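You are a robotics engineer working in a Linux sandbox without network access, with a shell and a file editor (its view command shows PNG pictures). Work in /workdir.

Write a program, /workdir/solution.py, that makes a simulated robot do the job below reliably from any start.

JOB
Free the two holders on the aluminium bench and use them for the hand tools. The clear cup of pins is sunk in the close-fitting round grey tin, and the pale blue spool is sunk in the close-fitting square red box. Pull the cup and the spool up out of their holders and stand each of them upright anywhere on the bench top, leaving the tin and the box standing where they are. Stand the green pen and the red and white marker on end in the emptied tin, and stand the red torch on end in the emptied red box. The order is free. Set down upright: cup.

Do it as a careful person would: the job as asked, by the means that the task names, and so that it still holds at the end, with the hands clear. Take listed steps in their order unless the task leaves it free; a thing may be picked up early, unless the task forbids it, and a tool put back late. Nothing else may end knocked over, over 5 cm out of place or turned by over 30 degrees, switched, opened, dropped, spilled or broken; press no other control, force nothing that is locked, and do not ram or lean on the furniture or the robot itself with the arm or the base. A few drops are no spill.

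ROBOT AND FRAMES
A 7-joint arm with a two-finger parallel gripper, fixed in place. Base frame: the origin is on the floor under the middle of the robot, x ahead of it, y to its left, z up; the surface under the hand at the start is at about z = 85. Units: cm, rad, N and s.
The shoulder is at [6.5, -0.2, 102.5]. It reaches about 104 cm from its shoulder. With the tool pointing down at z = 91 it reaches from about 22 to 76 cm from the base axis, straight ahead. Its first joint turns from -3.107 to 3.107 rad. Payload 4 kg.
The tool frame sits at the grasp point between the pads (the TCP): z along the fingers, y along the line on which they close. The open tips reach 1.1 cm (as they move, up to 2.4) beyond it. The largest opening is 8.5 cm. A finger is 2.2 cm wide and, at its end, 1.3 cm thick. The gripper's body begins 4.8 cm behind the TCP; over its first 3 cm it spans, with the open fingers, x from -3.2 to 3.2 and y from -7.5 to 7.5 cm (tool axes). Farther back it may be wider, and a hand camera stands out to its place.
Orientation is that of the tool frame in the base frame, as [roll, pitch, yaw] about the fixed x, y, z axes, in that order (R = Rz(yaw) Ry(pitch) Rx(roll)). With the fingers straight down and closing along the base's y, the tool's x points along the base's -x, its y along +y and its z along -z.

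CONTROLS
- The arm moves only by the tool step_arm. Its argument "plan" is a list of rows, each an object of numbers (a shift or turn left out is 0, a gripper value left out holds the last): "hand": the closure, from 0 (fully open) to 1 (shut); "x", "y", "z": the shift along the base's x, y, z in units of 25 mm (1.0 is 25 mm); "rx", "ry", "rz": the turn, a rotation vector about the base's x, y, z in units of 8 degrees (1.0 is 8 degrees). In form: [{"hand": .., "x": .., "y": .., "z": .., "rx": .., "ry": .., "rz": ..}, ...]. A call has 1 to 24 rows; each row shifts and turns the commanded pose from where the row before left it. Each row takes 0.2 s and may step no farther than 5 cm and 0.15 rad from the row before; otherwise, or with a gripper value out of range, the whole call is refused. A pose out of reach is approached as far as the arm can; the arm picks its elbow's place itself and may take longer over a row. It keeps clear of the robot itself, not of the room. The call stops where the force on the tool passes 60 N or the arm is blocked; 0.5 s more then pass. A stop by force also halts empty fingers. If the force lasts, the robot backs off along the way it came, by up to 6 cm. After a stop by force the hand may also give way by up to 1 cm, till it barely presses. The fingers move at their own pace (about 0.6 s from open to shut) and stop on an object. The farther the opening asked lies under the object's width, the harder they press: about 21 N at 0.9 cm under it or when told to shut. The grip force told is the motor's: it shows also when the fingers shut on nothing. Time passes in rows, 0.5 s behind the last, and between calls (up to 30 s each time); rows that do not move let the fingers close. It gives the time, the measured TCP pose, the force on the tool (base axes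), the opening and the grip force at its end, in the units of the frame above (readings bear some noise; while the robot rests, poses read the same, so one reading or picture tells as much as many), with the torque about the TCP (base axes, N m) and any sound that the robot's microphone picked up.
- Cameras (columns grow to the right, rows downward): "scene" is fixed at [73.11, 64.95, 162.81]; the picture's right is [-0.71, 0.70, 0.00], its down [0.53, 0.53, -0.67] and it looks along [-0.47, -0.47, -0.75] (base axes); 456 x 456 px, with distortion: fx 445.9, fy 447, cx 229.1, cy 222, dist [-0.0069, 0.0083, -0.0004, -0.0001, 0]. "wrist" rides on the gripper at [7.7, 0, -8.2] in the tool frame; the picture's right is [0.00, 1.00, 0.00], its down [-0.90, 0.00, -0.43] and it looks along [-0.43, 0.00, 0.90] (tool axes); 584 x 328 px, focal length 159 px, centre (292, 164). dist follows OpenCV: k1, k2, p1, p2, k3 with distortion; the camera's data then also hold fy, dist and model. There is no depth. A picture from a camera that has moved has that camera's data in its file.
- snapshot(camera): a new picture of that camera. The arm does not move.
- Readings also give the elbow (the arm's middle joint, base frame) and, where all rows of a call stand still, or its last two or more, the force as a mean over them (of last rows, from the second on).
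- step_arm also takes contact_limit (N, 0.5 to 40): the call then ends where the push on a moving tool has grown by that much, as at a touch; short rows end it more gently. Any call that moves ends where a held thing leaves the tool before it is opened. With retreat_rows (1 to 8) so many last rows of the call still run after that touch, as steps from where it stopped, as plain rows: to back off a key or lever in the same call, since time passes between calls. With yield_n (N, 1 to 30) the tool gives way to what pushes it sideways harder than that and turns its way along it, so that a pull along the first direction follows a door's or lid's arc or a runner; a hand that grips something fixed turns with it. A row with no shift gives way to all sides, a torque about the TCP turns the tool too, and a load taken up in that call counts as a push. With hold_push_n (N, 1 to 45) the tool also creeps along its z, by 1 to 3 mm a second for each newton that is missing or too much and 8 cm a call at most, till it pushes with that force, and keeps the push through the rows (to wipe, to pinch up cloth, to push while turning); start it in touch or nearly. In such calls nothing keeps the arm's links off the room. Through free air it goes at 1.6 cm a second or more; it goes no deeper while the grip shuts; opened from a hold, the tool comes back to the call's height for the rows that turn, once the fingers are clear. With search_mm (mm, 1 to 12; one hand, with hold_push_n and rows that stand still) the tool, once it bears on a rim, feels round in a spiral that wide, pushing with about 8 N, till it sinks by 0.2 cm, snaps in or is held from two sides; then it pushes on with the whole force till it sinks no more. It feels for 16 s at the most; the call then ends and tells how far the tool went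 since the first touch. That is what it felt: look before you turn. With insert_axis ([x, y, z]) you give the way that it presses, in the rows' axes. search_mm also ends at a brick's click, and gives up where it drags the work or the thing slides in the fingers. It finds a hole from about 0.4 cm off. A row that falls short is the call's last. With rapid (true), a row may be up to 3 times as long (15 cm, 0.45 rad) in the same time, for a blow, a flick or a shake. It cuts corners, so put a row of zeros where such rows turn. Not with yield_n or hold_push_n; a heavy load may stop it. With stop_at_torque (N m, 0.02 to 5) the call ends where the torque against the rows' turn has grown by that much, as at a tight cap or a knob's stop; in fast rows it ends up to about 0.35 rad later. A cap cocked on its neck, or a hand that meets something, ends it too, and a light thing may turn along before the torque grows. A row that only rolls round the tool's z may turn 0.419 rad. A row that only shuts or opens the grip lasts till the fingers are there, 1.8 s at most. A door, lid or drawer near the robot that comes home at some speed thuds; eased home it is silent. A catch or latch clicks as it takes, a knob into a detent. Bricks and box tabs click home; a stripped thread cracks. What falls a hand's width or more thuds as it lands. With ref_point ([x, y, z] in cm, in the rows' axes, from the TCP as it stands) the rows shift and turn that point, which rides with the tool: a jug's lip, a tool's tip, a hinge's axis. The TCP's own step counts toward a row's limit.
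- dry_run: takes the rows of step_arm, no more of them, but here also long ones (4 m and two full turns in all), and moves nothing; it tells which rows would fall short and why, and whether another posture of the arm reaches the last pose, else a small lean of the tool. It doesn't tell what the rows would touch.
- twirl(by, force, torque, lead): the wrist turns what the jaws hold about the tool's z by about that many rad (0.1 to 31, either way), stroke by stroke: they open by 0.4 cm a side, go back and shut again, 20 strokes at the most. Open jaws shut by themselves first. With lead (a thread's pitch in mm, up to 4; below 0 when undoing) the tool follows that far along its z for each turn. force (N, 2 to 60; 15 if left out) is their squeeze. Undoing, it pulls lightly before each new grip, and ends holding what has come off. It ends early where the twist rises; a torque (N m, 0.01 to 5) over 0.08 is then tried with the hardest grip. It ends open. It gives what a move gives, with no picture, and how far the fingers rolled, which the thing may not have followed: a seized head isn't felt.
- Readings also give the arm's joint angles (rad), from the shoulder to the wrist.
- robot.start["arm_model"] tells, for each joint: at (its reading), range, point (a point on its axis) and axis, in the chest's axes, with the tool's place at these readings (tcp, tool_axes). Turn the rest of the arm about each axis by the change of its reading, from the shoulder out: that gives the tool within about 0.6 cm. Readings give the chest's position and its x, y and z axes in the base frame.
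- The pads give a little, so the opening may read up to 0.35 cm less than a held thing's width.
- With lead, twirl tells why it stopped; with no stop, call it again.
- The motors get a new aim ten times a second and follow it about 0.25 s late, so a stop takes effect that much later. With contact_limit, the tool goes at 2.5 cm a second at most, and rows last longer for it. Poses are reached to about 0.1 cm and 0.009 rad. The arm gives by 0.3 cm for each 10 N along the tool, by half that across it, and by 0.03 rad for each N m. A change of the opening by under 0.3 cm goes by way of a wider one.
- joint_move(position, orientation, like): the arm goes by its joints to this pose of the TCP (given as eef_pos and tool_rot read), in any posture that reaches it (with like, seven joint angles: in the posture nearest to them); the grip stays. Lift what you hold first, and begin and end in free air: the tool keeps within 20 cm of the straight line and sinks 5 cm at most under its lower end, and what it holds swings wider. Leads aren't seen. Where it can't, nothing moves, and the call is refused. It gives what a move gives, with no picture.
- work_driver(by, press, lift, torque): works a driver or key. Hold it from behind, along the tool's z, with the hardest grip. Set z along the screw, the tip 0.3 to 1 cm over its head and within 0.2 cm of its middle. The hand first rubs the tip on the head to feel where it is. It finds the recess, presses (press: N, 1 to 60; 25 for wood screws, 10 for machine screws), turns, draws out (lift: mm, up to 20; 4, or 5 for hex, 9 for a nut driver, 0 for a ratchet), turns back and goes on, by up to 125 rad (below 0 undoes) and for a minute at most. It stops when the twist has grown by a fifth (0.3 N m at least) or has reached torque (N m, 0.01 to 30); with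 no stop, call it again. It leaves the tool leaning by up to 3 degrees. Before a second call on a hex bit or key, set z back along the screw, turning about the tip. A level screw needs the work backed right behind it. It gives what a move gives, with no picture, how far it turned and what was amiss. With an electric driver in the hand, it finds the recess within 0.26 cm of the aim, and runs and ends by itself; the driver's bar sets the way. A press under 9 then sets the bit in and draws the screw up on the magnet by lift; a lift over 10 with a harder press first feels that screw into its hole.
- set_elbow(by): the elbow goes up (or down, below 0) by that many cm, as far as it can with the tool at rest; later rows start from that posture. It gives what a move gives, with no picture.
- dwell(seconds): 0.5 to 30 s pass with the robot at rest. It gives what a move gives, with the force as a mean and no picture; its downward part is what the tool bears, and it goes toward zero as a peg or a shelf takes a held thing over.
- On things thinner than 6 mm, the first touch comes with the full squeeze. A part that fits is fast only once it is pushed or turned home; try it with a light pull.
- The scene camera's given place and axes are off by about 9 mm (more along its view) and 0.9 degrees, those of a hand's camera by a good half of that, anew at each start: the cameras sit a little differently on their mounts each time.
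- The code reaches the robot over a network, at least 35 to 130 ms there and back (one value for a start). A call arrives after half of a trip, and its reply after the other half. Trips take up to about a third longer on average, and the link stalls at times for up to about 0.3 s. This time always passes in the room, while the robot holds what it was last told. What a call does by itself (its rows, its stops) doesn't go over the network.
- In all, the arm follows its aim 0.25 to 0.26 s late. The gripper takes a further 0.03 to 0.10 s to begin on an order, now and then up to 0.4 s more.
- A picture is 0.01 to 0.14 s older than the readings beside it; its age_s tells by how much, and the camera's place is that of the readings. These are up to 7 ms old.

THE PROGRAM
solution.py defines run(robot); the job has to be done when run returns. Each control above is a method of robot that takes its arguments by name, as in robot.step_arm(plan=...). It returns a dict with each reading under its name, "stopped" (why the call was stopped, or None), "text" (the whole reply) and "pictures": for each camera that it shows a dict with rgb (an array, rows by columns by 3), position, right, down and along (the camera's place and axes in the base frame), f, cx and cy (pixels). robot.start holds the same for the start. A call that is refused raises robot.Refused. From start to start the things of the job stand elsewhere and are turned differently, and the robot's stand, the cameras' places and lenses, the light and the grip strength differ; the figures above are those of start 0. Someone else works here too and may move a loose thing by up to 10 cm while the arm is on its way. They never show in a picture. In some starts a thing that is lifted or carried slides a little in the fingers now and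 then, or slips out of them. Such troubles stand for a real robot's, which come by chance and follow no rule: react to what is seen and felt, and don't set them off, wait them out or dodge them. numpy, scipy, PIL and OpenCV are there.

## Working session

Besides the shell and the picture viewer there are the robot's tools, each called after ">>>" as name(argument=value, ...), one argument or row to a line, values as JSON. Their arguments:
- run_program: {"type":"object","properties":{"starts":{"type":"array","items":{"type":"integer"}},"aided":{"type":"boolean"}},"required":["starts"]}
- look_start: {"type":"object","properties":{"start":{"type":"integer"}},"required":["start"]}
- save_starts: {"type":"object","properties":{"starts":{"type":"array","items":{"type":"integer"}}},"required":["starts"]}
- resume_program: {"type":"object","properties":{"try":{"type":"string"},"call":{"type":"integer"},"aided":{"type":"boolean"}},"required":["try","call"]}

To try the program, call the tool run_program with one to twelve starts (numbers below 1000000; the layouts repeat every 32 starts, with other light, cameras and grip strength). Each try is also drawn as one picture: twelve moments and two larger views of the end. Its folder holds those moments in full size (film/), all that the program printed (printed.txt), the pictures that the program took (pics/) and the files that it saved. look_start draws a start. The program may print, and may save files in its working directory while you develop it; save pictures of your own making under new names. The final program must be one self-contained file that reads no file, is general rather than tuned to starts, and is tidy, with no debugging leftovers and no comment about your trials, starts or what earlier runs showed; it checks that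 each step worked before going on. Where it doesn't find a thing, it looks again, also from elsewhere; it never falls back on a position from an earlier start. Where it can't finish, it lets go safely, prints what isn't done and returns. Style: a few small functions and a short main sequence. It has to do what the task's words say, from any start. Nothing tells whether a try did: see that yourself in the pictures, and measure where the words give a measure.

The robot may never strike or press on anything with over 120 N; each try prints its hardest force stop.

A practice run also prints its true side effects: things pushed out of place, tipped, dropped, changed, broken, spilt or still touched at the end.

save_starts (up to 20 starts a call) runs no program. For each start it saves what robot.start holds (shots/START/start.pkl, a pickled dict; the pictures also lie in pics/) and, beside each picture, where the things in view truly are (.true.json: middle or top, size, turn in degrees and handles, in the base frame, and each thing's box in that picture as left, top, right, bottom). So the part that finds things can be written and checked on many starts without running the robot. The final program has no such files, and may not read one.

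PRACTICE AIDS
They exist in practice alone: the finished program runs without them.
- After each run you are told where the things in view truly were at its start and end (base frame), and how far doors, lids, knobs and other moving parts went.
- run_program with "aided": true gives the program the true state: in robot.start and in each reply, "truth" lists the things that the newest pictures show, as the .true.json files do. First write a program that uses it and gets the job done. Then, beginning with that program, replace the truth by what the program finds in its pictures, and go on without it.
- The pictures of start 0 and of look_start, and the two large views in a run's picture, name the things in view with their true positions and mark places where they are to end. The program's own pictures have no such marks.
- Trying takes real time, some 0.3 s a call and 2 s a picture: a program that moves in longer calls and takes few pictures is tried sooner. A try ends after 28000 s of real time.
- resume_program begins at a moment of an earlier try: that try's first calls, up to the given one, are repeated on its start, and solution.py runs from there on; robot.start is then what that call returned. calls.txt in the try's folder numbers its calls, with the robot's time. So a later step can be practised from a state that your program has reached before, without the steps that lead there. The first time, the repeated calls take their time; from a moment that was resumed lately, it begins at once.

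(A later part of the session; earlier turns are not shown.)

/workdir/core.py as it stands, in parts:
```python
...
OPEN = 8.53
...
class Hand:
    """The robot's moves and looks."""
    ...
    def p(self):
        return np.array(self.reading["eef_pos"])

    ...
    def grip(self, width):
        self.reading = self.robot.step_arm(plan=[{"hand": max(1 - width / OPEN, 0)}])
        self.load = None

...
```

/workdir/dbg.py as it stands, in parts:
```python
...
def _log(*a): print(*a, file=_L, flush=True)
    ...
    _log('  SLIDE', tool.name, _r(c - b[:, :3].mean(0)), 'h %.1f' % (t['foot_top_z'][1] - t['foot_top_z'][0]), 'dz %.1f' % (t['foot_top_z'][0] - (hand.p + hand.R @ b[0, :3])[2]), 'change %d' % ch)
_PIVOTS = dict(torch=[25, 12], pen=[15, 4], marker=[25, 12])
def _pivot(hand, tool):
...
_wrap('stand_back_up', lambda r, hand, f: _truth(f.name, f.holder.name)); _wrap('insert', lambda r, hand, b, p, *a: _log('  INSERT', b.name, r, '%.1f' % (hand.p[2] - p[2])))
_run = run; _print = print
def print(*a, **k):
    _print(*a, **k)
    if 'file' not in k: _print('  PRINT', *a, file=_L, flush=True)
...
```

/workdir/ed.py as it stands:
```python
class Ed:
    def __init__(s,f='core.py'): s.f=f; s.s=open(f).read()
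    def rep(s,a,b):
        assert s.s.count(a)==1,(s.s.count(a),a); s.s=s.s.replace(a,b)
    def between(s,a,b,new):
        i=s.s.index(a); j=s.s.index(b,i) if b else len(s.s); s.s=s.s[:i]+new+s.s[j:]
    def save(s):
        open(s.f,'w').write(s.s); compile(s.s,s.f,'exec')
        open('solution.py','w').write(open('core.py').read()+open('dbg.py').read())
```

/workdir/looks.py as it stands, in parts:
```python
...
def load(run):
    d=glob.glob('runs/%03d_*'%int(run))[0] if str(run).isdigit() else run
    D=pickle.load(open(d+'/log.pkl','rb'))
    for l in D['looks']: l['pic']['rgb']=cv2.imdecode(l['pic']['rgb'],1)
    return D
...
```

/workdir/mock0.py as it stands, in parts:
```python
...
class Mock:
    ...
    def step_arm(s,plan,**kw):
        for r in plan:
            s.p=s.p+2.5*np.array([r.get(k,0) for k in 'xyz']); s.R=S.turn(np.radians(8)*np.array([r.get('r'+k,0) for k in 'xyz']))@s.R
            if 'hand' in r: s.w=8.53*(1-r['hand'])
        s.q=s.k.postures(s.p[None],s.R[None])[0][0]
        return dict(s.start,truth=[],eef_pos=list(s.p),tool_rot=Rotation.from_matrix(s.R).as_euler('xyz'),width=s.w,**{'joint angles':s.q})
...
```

View /workdir/pics/z.png

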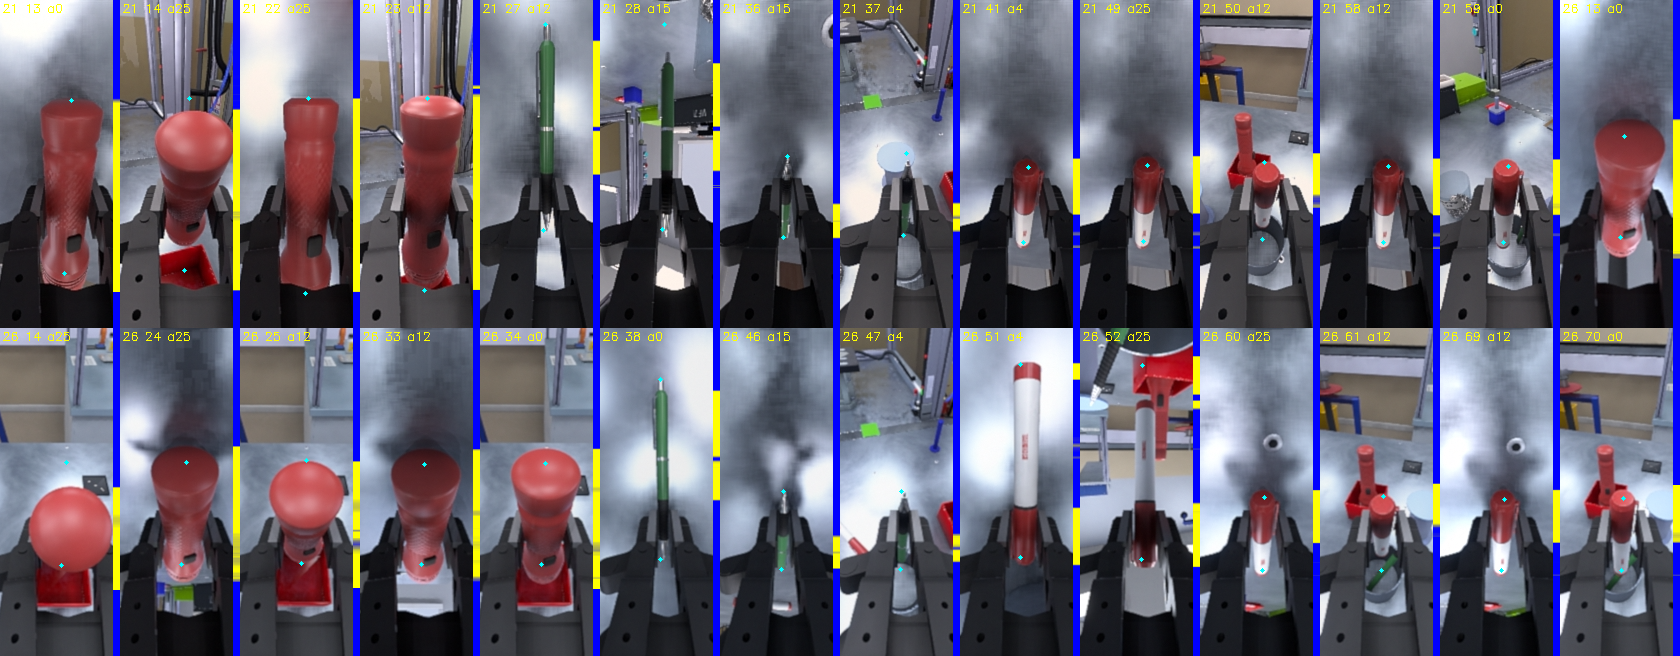

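```bash
cd /workdir && python - <<'E'
from ed import Ed
d=Ed('dbg.py')
d.rep("_PIVOTS = dict(torch=[25, 12], pen=[15, 4], marker=[25, 12])","_PIVOTS = {}")
d.rep("_run = run;","""_DROP = [1]
if _DROP:
    BERTHS = (); _follow = Hand.follow
    def _dropping(hand, ps, Rs, **k):
        if _DROP and hand.load and hand.load.name == 'spool' and len(ps) > 10:
            _DROP.pop(); share = np.random.default_rng(int(abs(hand.p[0]) * 1000)).uniform(0.3, 0.8); _log('  DROP %.2f' % share)
            _follow(hand, [*ps[:11], ps[10] + share * (ps[11] - ps[10])], Rs[:12], **k); load = hand.load; hand.grip(OPEN); hand.load = load
            hand.reading = hand.robot.step_arm(plan=[{'hand': 1.0}]); _follow(hand, ps[12:13], Rs[12:13], **k)
        return _follow(hand, ps, Rs, **k)
    Hand.follow = _dropping
_run = run;""")
d.save()
E
```

```text
(no output)
```

>>> run_program(
  starts=[10,11,17,21,24,25],
  aided=true,
)

```text
start 10: the program ran to its end; ended at 103 s after 58 calls; force stops 0; side effects: sleeve spool was dropped, not set down; picture: runs/019_start10/film.png
truly, at the start (base frame, cm): pin cup middle [38.2, 24.1, 89.7], turned -45.0 degrees; aluminium bench top top [47.0, 44.0, 85.0], turned -45.0 degrees; sleeving spool middle [53.7, 18.4, 90.1], turned -45.0 degrees; marker pen middle [32.9, 51.8, 85.9], turned -142.0 degrees; scrap tin middle [38.2, 24.1, 88.5], turned -45.0 degrees; pen middle [14.7, 34.1, 85.5], turned -56.0 degrees; torch middle [43.8, 5.0, 87.2], turned 90.0 degrees; reject box middle [53.7, 18.4, 87.9], turned -45.0 degrees; hopper lid middle [16.8, 75.2, 99.0], turned to -0.0 degrees (shut 0.0, open 112.0); backlight button middle [5.4, 73.8, 88.4], slid to -0.0 (shut 0.0, open 0.4)
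truly, at the end (base frame, cm): pin cup middle [43.3, 43.5, 89.3], turned -32.0 degrees; aluminium bench top top [47.0, 44.0, 85.0], turned -45.0 degrees; sleeving spool middle [57.3, 11.2, 89.7], turned -45.0 degrees; marker pen middle [32.9, 51.8, 85.9], turned -142.0 degrees; scrap tin middle [38.2, 24.1, 88.5], turned -45.0 degrees; pen middle [14.7, 34.1, 85.5], turned -56.0 degrees; torch middle [43.8, 5.0, 87.2], turned 90.0 degrees; reject box middle [53.3, 18.8, 87.9], turned -49.0 degrees; hopper lid middle [16.8, 75.2, 99.0], turned to -0.0 degrees (shut 0.0, open 112.0); backlight button middle [5.4, 73.8, 88.4], slid to -0.0 (shut 0.0, open 0.4); shake button middle [3.1, 76.1, 88.4], slid to -0.0 (shut 0.0, open 0.4); feed button middle [0.8, 78.4, 88.4], slid to -0.0 (shut 0.0, open 0.4)
truly, parts that move: hopper lid turns from 0 (shut) to 112 (open) degrees: -0 at the start, -0 to -0 on the way, -0 at the end; backlight button slides from 0 (shut) to 4 (open) mm: -0 at the start, -0 to -0 on the way, -0 at the end; feed button slides from 0 (shut) to 4 (open) mm: -0 at the start, -0 to -0 on the way, -0 at the end; shake button slides from 0 (shut) to 4 (open) mm: -0 at the start, -0 to -0 on the way, -0 at the end
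spool: it slipped out of the fingers
Done.

start 11: the program ran to its end; ended at 187 s after 95 calls; force stops 0; side effects: sleeve spool tipped; picture: runs/019_start11/film.png
truly, at the start (base frame, cm): pin cup middle [40.2, 30.5, 89.7], turned -45.0 degrees; aluminium bench top top [43.5, 40.5, 85.0], turned -45.0 degrees; sleeving spool middle [55.8, 24.8, 90.1], turned -45.0 degrees; marker pen middle [36.7, 56.9, 85.9], turned 1.0 degrees; scrap tin middle [40.2, 30.5, 88.5], turned -45.0 degrees; pen middle [24.6, 18.0, 85.5], turned 40.0 degrees; torch middle [43.4, -0.7, 87.2], turned -141.0 degrees; reject box middle [55.8, 24.8, 87.9], turned -45.0 degrees; pressed parts dish middle [68.9, 5.3, 85.4], turned -45.0 degrees
truly, at the end (base frame, cm): pin cup middle [18.0, 36.3, 89.3], turned -15.0 degrees; aluminium bench top top [43.5, 40.5, 85.0], turned -45.0 degrees; sleeving spool middle [100.0, 20.2, 89.7], turned 146.0 degrees; marker pen middle [36.7, 56.9, 85.9], turned 1.0 degrees; scrap tin middle [40.2, 30.5, 88.5], turned -45.0 degrees; pen middle [24.6, 18.0, 85.5], turned 40.0 degrees; torch middle [43.4, -0.7, 87.2], turned -141.0 degrees; reject box middle [55.8, 24.8, 87.9], turned -45.0 degrees; hopper lid middle [13.3, 71.7, 99.0], turned to -0.0 degrees (shut 0.0, open 112.0); shake button middle [-0.5, 72.5, 88.4], slid to -0.0 (shut 0.0, open 0.4)
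truly, parts that move: shake button slides from 0 (shut) to 4 (open) mm: -0 at the start, -0 to -0 on the way, -0 at the end; hopper lid turns from 0 (shut) to 112 (open) degrees: -0 at the start, -0 to -0 on the way, -0 at the end; backlight button slides from 0 (shut) to 4 (open) mm: -0 at the start, -0 to -0 on the way, -0 at the end; feed button slides from 0 (shut) to 4 (open) mm: -0 at the start, -0 to -0 on the way, -0 at the end
spool: it slipped out of the fingers
Done.

start 17: the program ran to its end; ended at 99 s after 58 calls; force stops 0; side effects: none; picture: runs/019_start17/film.png
truly, at the start (base frame, cm): pin cup middle [41.7, 34.6, 89.7], turned -45.0 degrees; aluminium bench top top [40.0, 44.0, 85.0], turned -45.0 degrees; sleeving spool middle [57.3, 29.0, 90.1], turned -45.0 degrees; marker pen middle [9.9, 54.0, 85.9], turned -99.0 degrees; scrap tin middle [41.7, 34.6, 88.5], turned -45.0 degrees; pen middle [34.9, 48.5, 85.5], turned -43.0 degrees; torch middle [43.4, -5.5, 87.2], turned -39.0 degrees; reject box middle [57.3, 29.0, 87.9], turned -45.0 degrees; pressed parts dish middle [65.4, 8.8, 85.4], turned -45.0 degrees
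truly, at the end (base frame, cm): pin cup middle [18.9, 34.5, 89.3], turned -27.0 degrees; aluminium bench top top [40.0, 44.0, 85.0], turned -45.0 degrees; sleeving spool middle [53.1, 22.0, 89.7], turned -37.0 degrees; marker pen middle [9.9, 54.0, 85.9], turned -99.0 degrees; scrap tin middle [41.7, 34.6, 88.5], turned -45.0 degrees; pen middle [34.9, 48.5, 85.5], turned -43.0 degrees; torch middle [43.4, -5.5, 87.2], turned -39.0 degrees; reject box middle [57.3, 29.0, 87.9], turned -45.0 degrees; hopper lid middle [9.8, 75.2, 99.0], turned to -0.0 degrees (shut 0.0, open 112.0); backlight button middle [-1.6, 73.8, 88.4], slid to -0.0 (shut 0.0, open 0.4); shake button middle [-4.0, 76.1, 88.4], slid to -0.0 (shut 0.0, open 0.4); feed button middle [-6.3, 78.4, 88.4], slid to -0.0 (shut 0.0, open 0.4)
truly, parts that move: hopper lid turns from 0 (shut) to 112 (open) degrees: -0 at the start, -0 to -0 on the way, -0 at the end; backlight button slides from 0 (shut) to 4 (open) mm: -0 at the start, -0 to -0 on the way, -0 at the end; shake button slides from 0 (shut) to 4 (open) mm: -0 at the start, -0 to -0 on the way, -0 at the end; feed button slides from 0 (shut) to 4 (open) mm: -0 at the start, -0 to -0 on the way, -0 at the end
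spool: it slipped out of the fingers
Done.

start 21: the program ran to its end; ended at 101 s after 57 calls; force stops 0; side effects: red box was pushed out of place; picture: runs/019_start21/film.png
truly, at the start (base frame, cm): pin cup middle [53.1, 31.9, 89.7], turned -45.0 degrees; aluminium bench top top [50.5, 40.5, 85.0], turned -45.0 degrees; sleeving spool middle [68.6, 26.3, 90.1], turned -45.0 degrees; marker pen middle [28.0, 41.6, 85.9], turned 68.0 degrees; scrap tin middle [53.1, 31.9, 88.5], turned -45.0 degrees; pen middle [29.2, 31.9, 85.5], turned 31.0 degrees; torch middle [45.6, 7.7, 87.2], turned -94.0 degrees; reject box middle [68.6, 26.3, 87.9], turned -45.0 degrees; hopper lid middle [20.3, 71.7, 99.0], turned to -0.0 degrees (shut 0.0, open 112.0); backlight button middle [8.9, 70.2, 88.4], slid to -0.0 (shut 0.0, open 0.4); shake button middle [6.6, 72.6, 88.4], slid to -0.0 (shut 0.0, open 0.4)
truly, at the end (base frame, cm): pin cup middle [38.8, 46.2, 89.3], turned -24.0 degrees; aluminium bench top top [50.5, 40.5, 85.0], turned -45.0 degrees; sleeving spool middle [64.9, 40.7, 89.7], turned -29.0 degrees; marker pen middle [28.0, 41.6, 85.9], turned 68.0 degrees; scrap tin middle [53.1, 31.9, 88.5], turned -45.0 degrees; pen middle [29.2, 31.9, 85.5], turned 31.0 degrees; torch middle [45.6, 7.7, 87.2], turned -94.0 degrees; reject box middle [71.8, 19.9, 87.9], turned -62.0 degrees; hopper lid middle [20.3, 71.7, 99.0], turned to -0.0 degrees (shut 0.0, open 112.0); backlight button middle [8.9, 70.2, 88.4], slid to -0.0 (shut 0.0, open 0.4); shake button middle [6.6, 72.6, 88.4], slid to -0.0 (shut 0.0, open 0.4); feed button middle [4.3, 74.9, 88.4], slid to -0.0 (shut 0.0, open 0.4)
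truly, parts that move: hopper lid turns from 0 (shut) to 112 (open) degrees: -0 at the start, -0 to -0 on the way, -0 at the end; backlight button slides from 0 (shut) to 4 (open) mm: -0 at the start, -0 to -0 on the way, -0 at the end; shake button slides from 0 (shut) to 4 (open) mm: -0 at the start, -0 to -0 on the way, -0 at the end; feed button slides from 0 (shut) to 4 (open) mm: -0 at the start, -0 to -0 on the way, -0 at the end
Done.

start 24: the program ran to its end; ended at 108 s after 58 calls; force stops 0; side effects: none; picture: runs/019_start24/film.png
truly, at the start (base frame, cm): pin cup middle [37.8, 32.9, 89.7], turned -45.0 degrees; aluminium bench top top [43.5, 40.4, 85.0], turned -45.0 degrees; sleeving spool middle [53.4, 27.2, 90.1], turned -45.0 degrees; marker pen middle [7.7, 42.2, 85.9], turned -121.0 degrees; scrap tin middle [37.8, 32.9, 88.5], turned -45.0 degrees; pen middle [34.9, 54.0, 85.5], turned 159.0 degrees; torch middle [22.6, 19.1, 87.2], turned 32.0 degrees; reject box middle [53.4, 27.2, 87.9], turned -45.0 degrees
truly, at the end (base frame, cm): pin cup middle [18.5, 38.0, 89.3], turned -19.0 degrees; aluminium bench top top [43.5, 40.4, 85.0], turned -45.0 degrees; sleeving spool middle [47.8, 19.3, 89.7], turned -39.0 degrees; marker pen middle [7.7, 42.2, 85.9], turned -121.0 degrees; scrap tin middle [37.8, 32.9, 88.5], turned -45.0 degrees; pen middle [34.9, 54.0, 85.5], turned 159.0 degrees; torch middle [22.6, 19.1, 87.2], turned 32.0 degrees; reject box middle [53.4, 27.2, 87.9], turned -45.0 degrees; hopper lid middle [13.3, 71.7, 99.0], turned to -0.0 degrees (shut 0.0, open 112.0); backlight button middle [1.9, 70.2, 88.4], slid to -0.0 (shut 0.0, open 0.4); shake button middle [-0.4, 72.5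, 88.4], slid to -0.0 (shut 0.0, open 0.4); feed button middle [-2.7, 74.9, 88.4], slid to -0.0 (shut 0.0, open 0.4)
truly, parts that move: hopper lid turns from 0 (shut) to 112 (open) degrees: -0 at the start, -0 to -0 on the way, -0 at the end; shake button slides from 0 (shut) to 4 (open) mm: -0 at the start, -0 to -0 on the way, -0 at the end; feed button slides from 0 (shut) to 4 (open) mm: -0 at the start, -0 to -0 on the way, -0 at the end; backlight button slides from 0 (shut) to 4 (open) mm: -0 at the start, -0 to -0 on the way, -0 at the end
spool: it slipped out of the fingers
Done.

start 25: the program ran to its end; ended at 180 s after 93 calls; force stops 0; side effects: sleeve spool tipped; picture: runs/019_start25/film.png
truly, at the start (base frame, cm): pin cup middle [33.3, 26.2, 89.7], turned -45.0 degrees; aluminium bench top top [39.9, 44.0, 85.0], turned -45.0 degrees; sleeving spool middle [48.9, 20.6, 90.1], turned -45.0 degrees; marker pen middle [22.8, 34.5, 85.9], turned 128.0 degrees; scrap tin middle [33.3, 26.2, 88.5], turned -45.0 degrees; pen middle [14.8, 28.9, 85.5], turned 114.0 degrees; torch middle [45.0, -0.1, 87.2], turned -170.0 degrees; reject box middle [48.9, 20.6, 87.9], turned -45.0 degrees; hopper lid middle [9.7, 75.2, 99.0], turned to -0.0 degrees (shut 0.0, open 112.0)
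truly, at the end (base frame, cm): pin cup middle [37.8, 9.7, 89.3], turned -72.0 degrees; aluminium bench top top [39.9, 44.0, 85.0], turned -45.0 degrees; sleeving spool middle [71.8, 60.4, 89.7], turned -146.0 degrees; marker pen middle [22.8, 34.5, 85.9], turned 128.0 degrees; scrap tin middle [33.3, 26.2, 88.5], turned -45.0 degrees; pen middle [14.8, 28.9, 85.5], turned 114.0 degrees; torch middle [45.0, -0.1, 87.2], turned -170.0 degrees; reject box middle [48.8, 20.6, 87.9], turned -45.0 degrees; pressed parts dish middle [65.4, 8.9, 85.4], turned -45.0 degrees
truly, parts that move: hopper lid turns from 0 (shut) to 112 (open) degrees: -0 at the start, -0 to -0 on the way, -0 at the end; backlight button slides from 0 (shut) to 4 (open) mm: -0 at the start, -0 to -0 on the way, -0 at the end; shake button slides from 0 (shut) to 4 (open) mm: -0 at the start, -0 to -0 on the way, -0 at the end; feed button slides from 0 (shut) to 4 (open) mm: -0 at the start, -0 to -0 on the way, -0 at the end
spool: it slipped out of the fingers
Done.
```

```bash
cd /workdir && for s in 11 25; do grep -vE "CAL|TRUTH (box|tin|pen|marker|torch|cup)" runs/019_start$s/log.txt | cut -c1-150 | sed -n '/FIND spool/,$p' | head -42; done; grep -h "bench top" -A3 -r shots/11/*.json | head -5; python -c "
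import json,glob
for t in json.load(open(glob.glob('shots/11/**/*scene*true.json',recursive=True)[0])).get('things',[]) if 0 else []: print(t)
d=json.load(open(glob.glob('shots/11/**/*scene*true.json',recursive=True)[0])); print(str(d)[:700])"
```

```text
  FIND spool look 14 n 5 [73.5, 20.8, 2.4] fit 1.00 err [-0.26, 0.24] 0 
     join 0 t117 [30.4, 49.3, 112.8] w 8.49 F [-1.0, -1.0, -0.0] q [1.0, 0.4, -0.1, 1.1, -0.0, 1.4, -0.9]  LIKE 0.01
     join 0 t120 [51.9, 41.0, 109.5] w 8.49 F [-0.0, 0.0, -1.0] q [0.7, 0.6, 0.0, 0.9, -0.1, 1.4, -1.7]  LIKE 0.03
     join 0 t123 [69.3, 22.8, 105.1] w 8.49 F [0.0, 0.0, -0.0] q [0.3, 0.8, 0.0, 0.7, -0.2, 1.4, -2.6]  LIKE 0.02
     grip 0.00 t124 [69.3, 22.9, 105.1] w 8.49 F [0.0, 0.0, -0.0] q [0.3, 0.8, 0.0, 0.7, -0.2, 1.4, -2.6]  
  FIND spool look 15 n 1 [74.0, 20.3, 2.4] fit 0.87 err [0.15, -0.27] 0 
     grip 0.59 t126 [69.3, 22.9, 105.1] w 3.43 F [-0.0, 0.0, -1.0] q [0.3, 0.8, 0.0, 0.7, -0.2, 1.4, -2.6]  
     step 2 t130 [69.6, 22.6, 97.6] w 3.43 F [0.0, 0.0, -1.0] q [0.3, 0.8, 0.0, 1.0, -0.2, 1.2, -2.5]  
  FIND spool look 16 n 1 [73.8, 20.3, 2.4] fit 0.93 err [0.0, -0.26] 0 
     step 1 t132 [69.6, 22.6, 96.0] w 3.43 F [-1.0, 0.0, 1.0] q [0.3, 0.8, 0.0, 1.0, -0.2, 1.2, -2.5]  
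     step 10 t134 [69.5, 22.2, 93.3] w 3.43 F [-0.0, 0.0, 0.0] q [0.3, 0.8, 0.0, 1.1, -0.2, 1.1, -2.5]  
     grip 1.00 t137 [69.6, 22.2, 93.3] w 0.32 F [-0.0, -0.0, 2.0] q [0.3, 0.8, 0.0, 1.0, -0.2, 1.1, -2.5]  
  HELD spool 0.32 tilt 15 cam dn
     step 11 t140 [69.6, 22.0, 103.2] w 0.32 F [0.0, -1.0, -2.0] q [0.3, 0.8, 0.0, 0.8, -0.2, 1.4, -2.5]  
     join 0 t142 [77.9, 21.3, 100.0] w 0.32 F [-1.0, -0.0, -1.0] q [0.3, 0.8, 0.0, 0.9, -0.1, 1.0, -1.9]  LIKE 0.00
     join 0 t146 [86.6, 20.0, 98.0] w 0.32 F [1.0, -1.0, -2.0] q [0.2, 0.9, 0.0, 1.0, -0.1, 0.6, -1.0]  LIKE 0.00
     join 0 t149 [92.5, 19.0, 98.0] w 0.32 F [1.0, -0.0, -2.0] q [0.2, 0.9, -0.0, 1.1, 0.1, 0.1, -0.2]  LIKE 0.08
     join 0 t152 [95.4, 18.8, 99.6] w 0.32 F [-1.0, 1.0, -0.0] q [0.2, 1.0, 0.0, 1.2, 0.1, -0.3, 0.6]  LIKE 0.02
     join 0 t155 [94.9, 19.2, 102.2] w 0.29 F [-0.0, -0.0, -2.0] q [0.2, 1.1, 0.0, 1.2, 0.1, -0.7, 1.5]  LIKE 0.02
     step 13 t158 [94.9, 19.2, 97.1] w 0.29 F [0.0, 1.0, -2.0] q [0.2, 1.1, 0.0, 1.2, 0.1, -0.8, 1.5]  
     step 24 t162 [94.9, 19.2, 94.4] w 0.29 F [2.0, -1.0, 0.0] q [0.2, 1.2, 0.0, 1.2, 0.1, -0.9, 1.5] stopped in row 17: the force on the tool changed
  LOWER 0.19 True
     grip 0.66 t163 [94.9, 19.1, 94.3] w 2.87 F [0.0, 0.0, 0.0] q [0.2, 1.2, 0.0, 1.2, 0.1, -0.8, 1.5]  
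     step 4 t165 [90.0, 17.7, 94.5] w 2.87 F [0.0, 0.0, -0.0] q [0.2, 1.1, 0.0, 1.4, 0.1, -1.0, 1.5]  
     step 2 t166 [90.0, 17.6, 100.4] w 2.87 F [1.0, 0.0, -0.0] q [0.2, 1.0, 0.0, 1.5, 0.1, -0.9, 1.5]  
     grip 0.00 t167 [90.0, 17.6, 100.4] w 8.52 F [-1.0, -0.0, 0.0] q [0.2, 1.0, 0.0, 1.5, 0.1, -0.9, 1.5]  
  FIND flange look 17 n 1 [99.0, 20.0, -0.0] fit 0.59 err [-1.01, -0.19] 0 
  TRUTH spool [100.0, 20.2, 89.7] yaw 146.0 tilt 180 z [85.0, 94.5]
     grip 0.00 t168 [90.0, 17.6, 100.4] w 8.52 F [-0.0, -0.0, 0.0] q [0.2, 1.0, 0.0, 1.5, 0.1, -0.9, 1.5]  
     join 0 t171 [88.4, 12.4, 103.7] w 8.52 F [-0.0, -0.0, 0.0] q [0.1, 0.7, -0.0, 1.4, 0.0, -0.1, 1.1]  LIKE 0.06
     join 0 t174 [75.9, 7.7, 109.5] w 8.52 F [1.0, 0.0, -0.0] q [0.1, 0.5, -0.0, 1.3, 0.0, 0.7, 0.5]  LIKE 0.01
     join 0 t178 [54.2, 4.8, 118.0] w 8.52 F [-0.0, -0.0, -0.0] q [0.1, 0.2, 0.0, 1.2, -0.0, 1.5, 0.0]  LIKE 0.05
     join 0 t180 [35.0, 12.1, 118.0] w 8.52 F [-1.0, -0.0, -0.0] q [0.4, -0.2, -0.0, 1.6, -0.0, 1.4, 0.0]  LIKE 0.02
     join 0 t182 [46.2, 33.6, 118.0] w 8.52 F [-1.0, 0.0, -0.0] q [0.7, 0.3, 0.0, 1.1, -0.0, 1.5, 0.0]  LIKE 0.01
     join 0 t185 [23.2, 26.1, 118.0] w 8.52 F [-0.0, -0.0, 1.0] q [0.9, -0.2, -0.0, 1.6, -0.0, 1.5, 0.0]  LIKE 0.05
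     join 0 t187 [19.3, 46.3, 118.0] w 8.52 F [-1.0, -0.0, 0.0] q [1.2, 0.2, -0.1, 1.2, 0.0, 1.5, -0.0]  LIKE 0.08
  FIND box look 22 n 5 [55.6, 25.0, 0.8] fit 0.90 err [-0.24, 0.19] 1 
  FIND tin look 22 n 5 [39.8, 30.5, -0.1] fit 1.00 err [-0.43, 0.03] 0 
  PRINT Done.
  TRUTH spool [100.0, 20.2, 89.7] yaw 146.0 tilt 180 z [85.0, 94.5]
  CPU 35
  FIND spool look 14 n 5 [57.7, 38.6, 0.9] fit 1.03 err [-0.46, 0.22] 0 
     join 0 t109 [25.3, 49.1, 112.8] w 8.5 F [-0.0, 0.0, 1.0] q [1.1, 0.4, -0.1, 1.1, 0.0, 1.5, 0.6]  LIKE 0.02
     join 0 t112 [41.0, 44.8, 109.5] w 8.5 F [0.0, 0.0, 0.0] q [0.9, 0.6, -0.1, 0.9, 0.0, 1.6, 1.2]  LIKE 0.04
     join 0 t115 [55.0, 35.0, 105.3] w 8.5 F [-1.0, -0.0, 0.0] q [0.6, 0.8, 0.0, 0.7, -0.0, 1.7, 1.9]  LIKE 0.00
     grip 0.00 t115 [54.9, 35.0, 105.4] w 8.5 F [0.0, 0.0, 0.0] q [0.6, 0.8, 0.0, 0.7, -0.0, 1.7, 1.9]  
  FIND spool look 15 n 1 [58.3, 38.3, 0.9] fit 0.77 err [0.12, -0.15] 0 
     grip 0.59 t118 [54.9, 35.0, 105.3] w 3.47 F [1.0, 0.0, 0.0] q [0.6, 0.8, 0.0, 0.7, -0.0, 1.7, 1.9]  
     step 2 t121 [55.6, 34.6, 98.0] w 3.43 F [0.0, 0.0, -0.0] q [0.6, 0.8, -0.0, 0.9, 0.0, 1.5, 1.9]  
  FIND spool look 16 n 1 [58.3, 38.3, 0.9] fit 0.95 err [0.06, -0.07] 0 
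     step 1 t123 [55.4, 34.8, 96.4] w 3.48 F [-1.0, 0.0, 0.0] q [0.6, 0.8, -0.0, 1.0, 0.0, 1.4, 1.8]  
     step 11 t126 [55.4, 34.8, 93.1] w 3.48 F [0.0, 1.0, -0.0] q [0.6, 0.8, -0.0, 1.0, 0.0, 1.3, 1.8]  
     grip 1.00 t129 [55.4, 34.9, 93.1] w 0.27 F [0.0, -1.0, 0.0] q [0.6, 0.8, -0.0, 1.0, 0.0, 1.3, 1.8]  
  HELD spool 0.27 tilt 0 cam -
     step 11 t132 [55.4, 34.9, 103.1] w 0.27 F [-1.0, 0.0, -1.0] q [0.6, 0.8, -0.0, 0.8, 0.0, 1.6, 1.8]  
     join 0 t133 [55.5, 35.0, 104.9] w 0.27 F [1.0, -0.0, -2.0] q [0.6, 0.7, -0.0, 0.8, 0.0, 1.6, 1.8]  LIKE 0.01
     join 0 t136 [64.9, 43.8, 101.2] w 0.27 F [0.0, -0.0, -1.0] q [0.6, 0.8, -0.0, 1.0, 0.0, 1.0, 1.0]  LIKE 0.01
     join 0 t139 [70.7, 51.3, 99.9] w 0.27 F [0.0, 1.0, -0.0] q [0.7, 0.8, 0.0, 1.1, 0.0, 0.4, 0.1]  LIKE 0.03
     join 0 t142 [71.7, 56.1, 102.3] w 0.27 F [0.0, 0.0, -1.0] q [0.7, 0.8, -0.0, 1.3, 0.1, -0.3, -0.7]  LIKE 0.01
     join 0 t146 [67.9, 57.5, 104.8] w 0.27 F [1.0, 1.0, -1.0] q [0.7, 0.9, -0.1, 1.5, 0.1, -0.9, -1.6]  LIKE 0.05
     join 0 t147 [67.9, 57.4, 102.2] w 0.27 F [-0.0, 0.0, -1.0] q [0.7, 1.0, -0.1, 1.5, 0.1, -0.9, -1.6]  LIKE 0.06
     step 13 t150 [67.9, 57.5, 97.3] w 0.27 F [-0.0, -0.0, -1.0] q [0.7, 1.0, -0.1, 1.5, 0.1, -1.0, -1.6]  
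     step 24 t154 [68.0, 57.5, 94.3] w 0.27 F [0.0, 0.0, 0.0] q [0.7, 1.1, -0.1, 1.5, 0.1, -1.0, -1.6] stopped in row 18: the force on the tool change
  LOWER 0.08 True
     grip 0.66 t155 [68.0, 57.5, 94.3] w 2.86 F [-0.0, -0.0, 0.0] q [0.7, 1.1, -0.1, 1.5, 0.1, -1.0, -1.6]  
     step 4 t157 [64.4, 53.9, 94.4] w 2.86 F [1.0, -0.0, 0.0] q [0.7, 1.1, -0.1, 1.7, 0.1, -1.2, -1.5]  
     step 2 t158 [64.4, 53.8, 100.3] w 2.86 F [-1.0, 0.0, -1.0] q [0.7, 0.9, -0.1, 1.7, 0.1, -1.1, -1.6]  
     grip 0.00 t159 [64.4, 53.8, 100.4] w 8.51 F [0.0, 0.0, -1.0] q [0.7, 0.9, -0.1, 1.7, 0.1, -1.1, -1.6]  
  FIND flange look 17 n 1 [72.2, 61.2, -0.0] fit 0.83 err [0.39, 0.77] 0 
  TRUTH spool [71.8, 60.4, 89.7] yaw -146.0 tilt 180 z [85.0, 94.5]
     grip 0.00 t160 [64.4, 53.8, 100.4] w 8.51 F [0.0, 0.0, 0.0] q [0.7, 0.9, -0.1, 1.7, 0.1, -1.1, -1.6]  
     join 0 t164 [54.3, 63.0, 102.3] w 8.51 F [0.0, -1.0, -1.0] q [0.9, 0.7, -0.1, 1.5, -0.0, -0.2, -1.0]  LIKE 0.07
     join 0 t167 [37.5, 61.0, 108.2] w 8.51 F [1.0, -1.0, -0.0] q [1.1, 0.5, -0.1, 1.4, 0.1, 0.6, -0.5]  LIKE 0.03
     join 0 t170 [19.3, 46.2, 118.0] w 8.51 F [-0.0, 1.0, 0.0] q [1.3, 0.2, -0.0, 1.2, 0.0, 1.5, 0.0]  LIKE 0.04
     join 0 t173 [23.3, 26.0, 118.0] w 8.51 F [-0.0, 0.0, 0.0] q [1.0, -0.2, -0.0, 1.6, -0.0, 1.4, 0.0]  LIKE 0.02
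     join 0 t175 [46.3, 33.5, 118.0] w 8.51 F [-0.0, 0.0, 0.0] q [0.7, 0.3, 0.0, 1.1, -0.0, 1.5, 0.0]  LIKE 0.04
     join 0 t178 [35.0, 12.0, 118.0] w 8.51 F [-1.0, 1.0, 0.0] q [0.4, -0.2, 0.0, 1.6, -0.0, 1.4, 0.0]  LIKE 0.02
     join 0 t180 [54.3, 4.7, 118.0] w 8.51 F [0.0, -0.0, 0.0] q [0.1, 0.2, 0.0, 1.2, -0.0, 1.5, 0.0]  LIKE 0.04
  FIND box look 22 n 5 [48.8, 20.8, 0.8] fit 0.86 err [-0.05, 0.18] 1 
  FIND tin look 22 n 5 [33.1, 26.3, -0.0] fit 1.00 err [-0.24, 0.05] 0 
  PRINT Done.
  TRUTH spool [71.8, 60.4, 89.7] yaw -146.0 tilt 180 z [85.0, 94.5]
  CPU 33
{'time_s': 0.0, 'things': [{'name': 'pin cup', 'centre': [40.2, 30.5, 89.7], 'size': [6.2, 6.0, 8.5], 'yaw': -45.0, 'tilt': 0, 'foot_top_z': [85.4, 93.9], 'box': [146, 203, 178, 235]}, {'name': 'aluminium bench top', 'top': [43.5, 40.5, 85.0], 'size': [120.7, 75.7], 'yaw': -45.0}, {'name': 'sleeving spool', 'centre': [55.8, 24.8, 90.1], 'size': [6.8, 6.8, 9.5], 'yaw': -45.0, 'tilt': 0, 'foot_top_z': [85.4, 94.9], 'box': [99, 149, 138, 189]}, {'name': 'marker pen', 'centre': [36.7, 56.9, 85.9], 'size': [13.5, 2.0, 1.8], 'yaw': 1.0, 'tilt': 0, 'foot_top_z': [85.0, 86.8], 'box': [73, 327, 136, 370]}, {'name': 'scrap tin', 'centre': [40.2, 30.5, 88.5], 'size': [7.6, 7.4, 7.0], 'yaw': -45.0, 'tilgrep: shots/11/*.json: No such file or directory
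```

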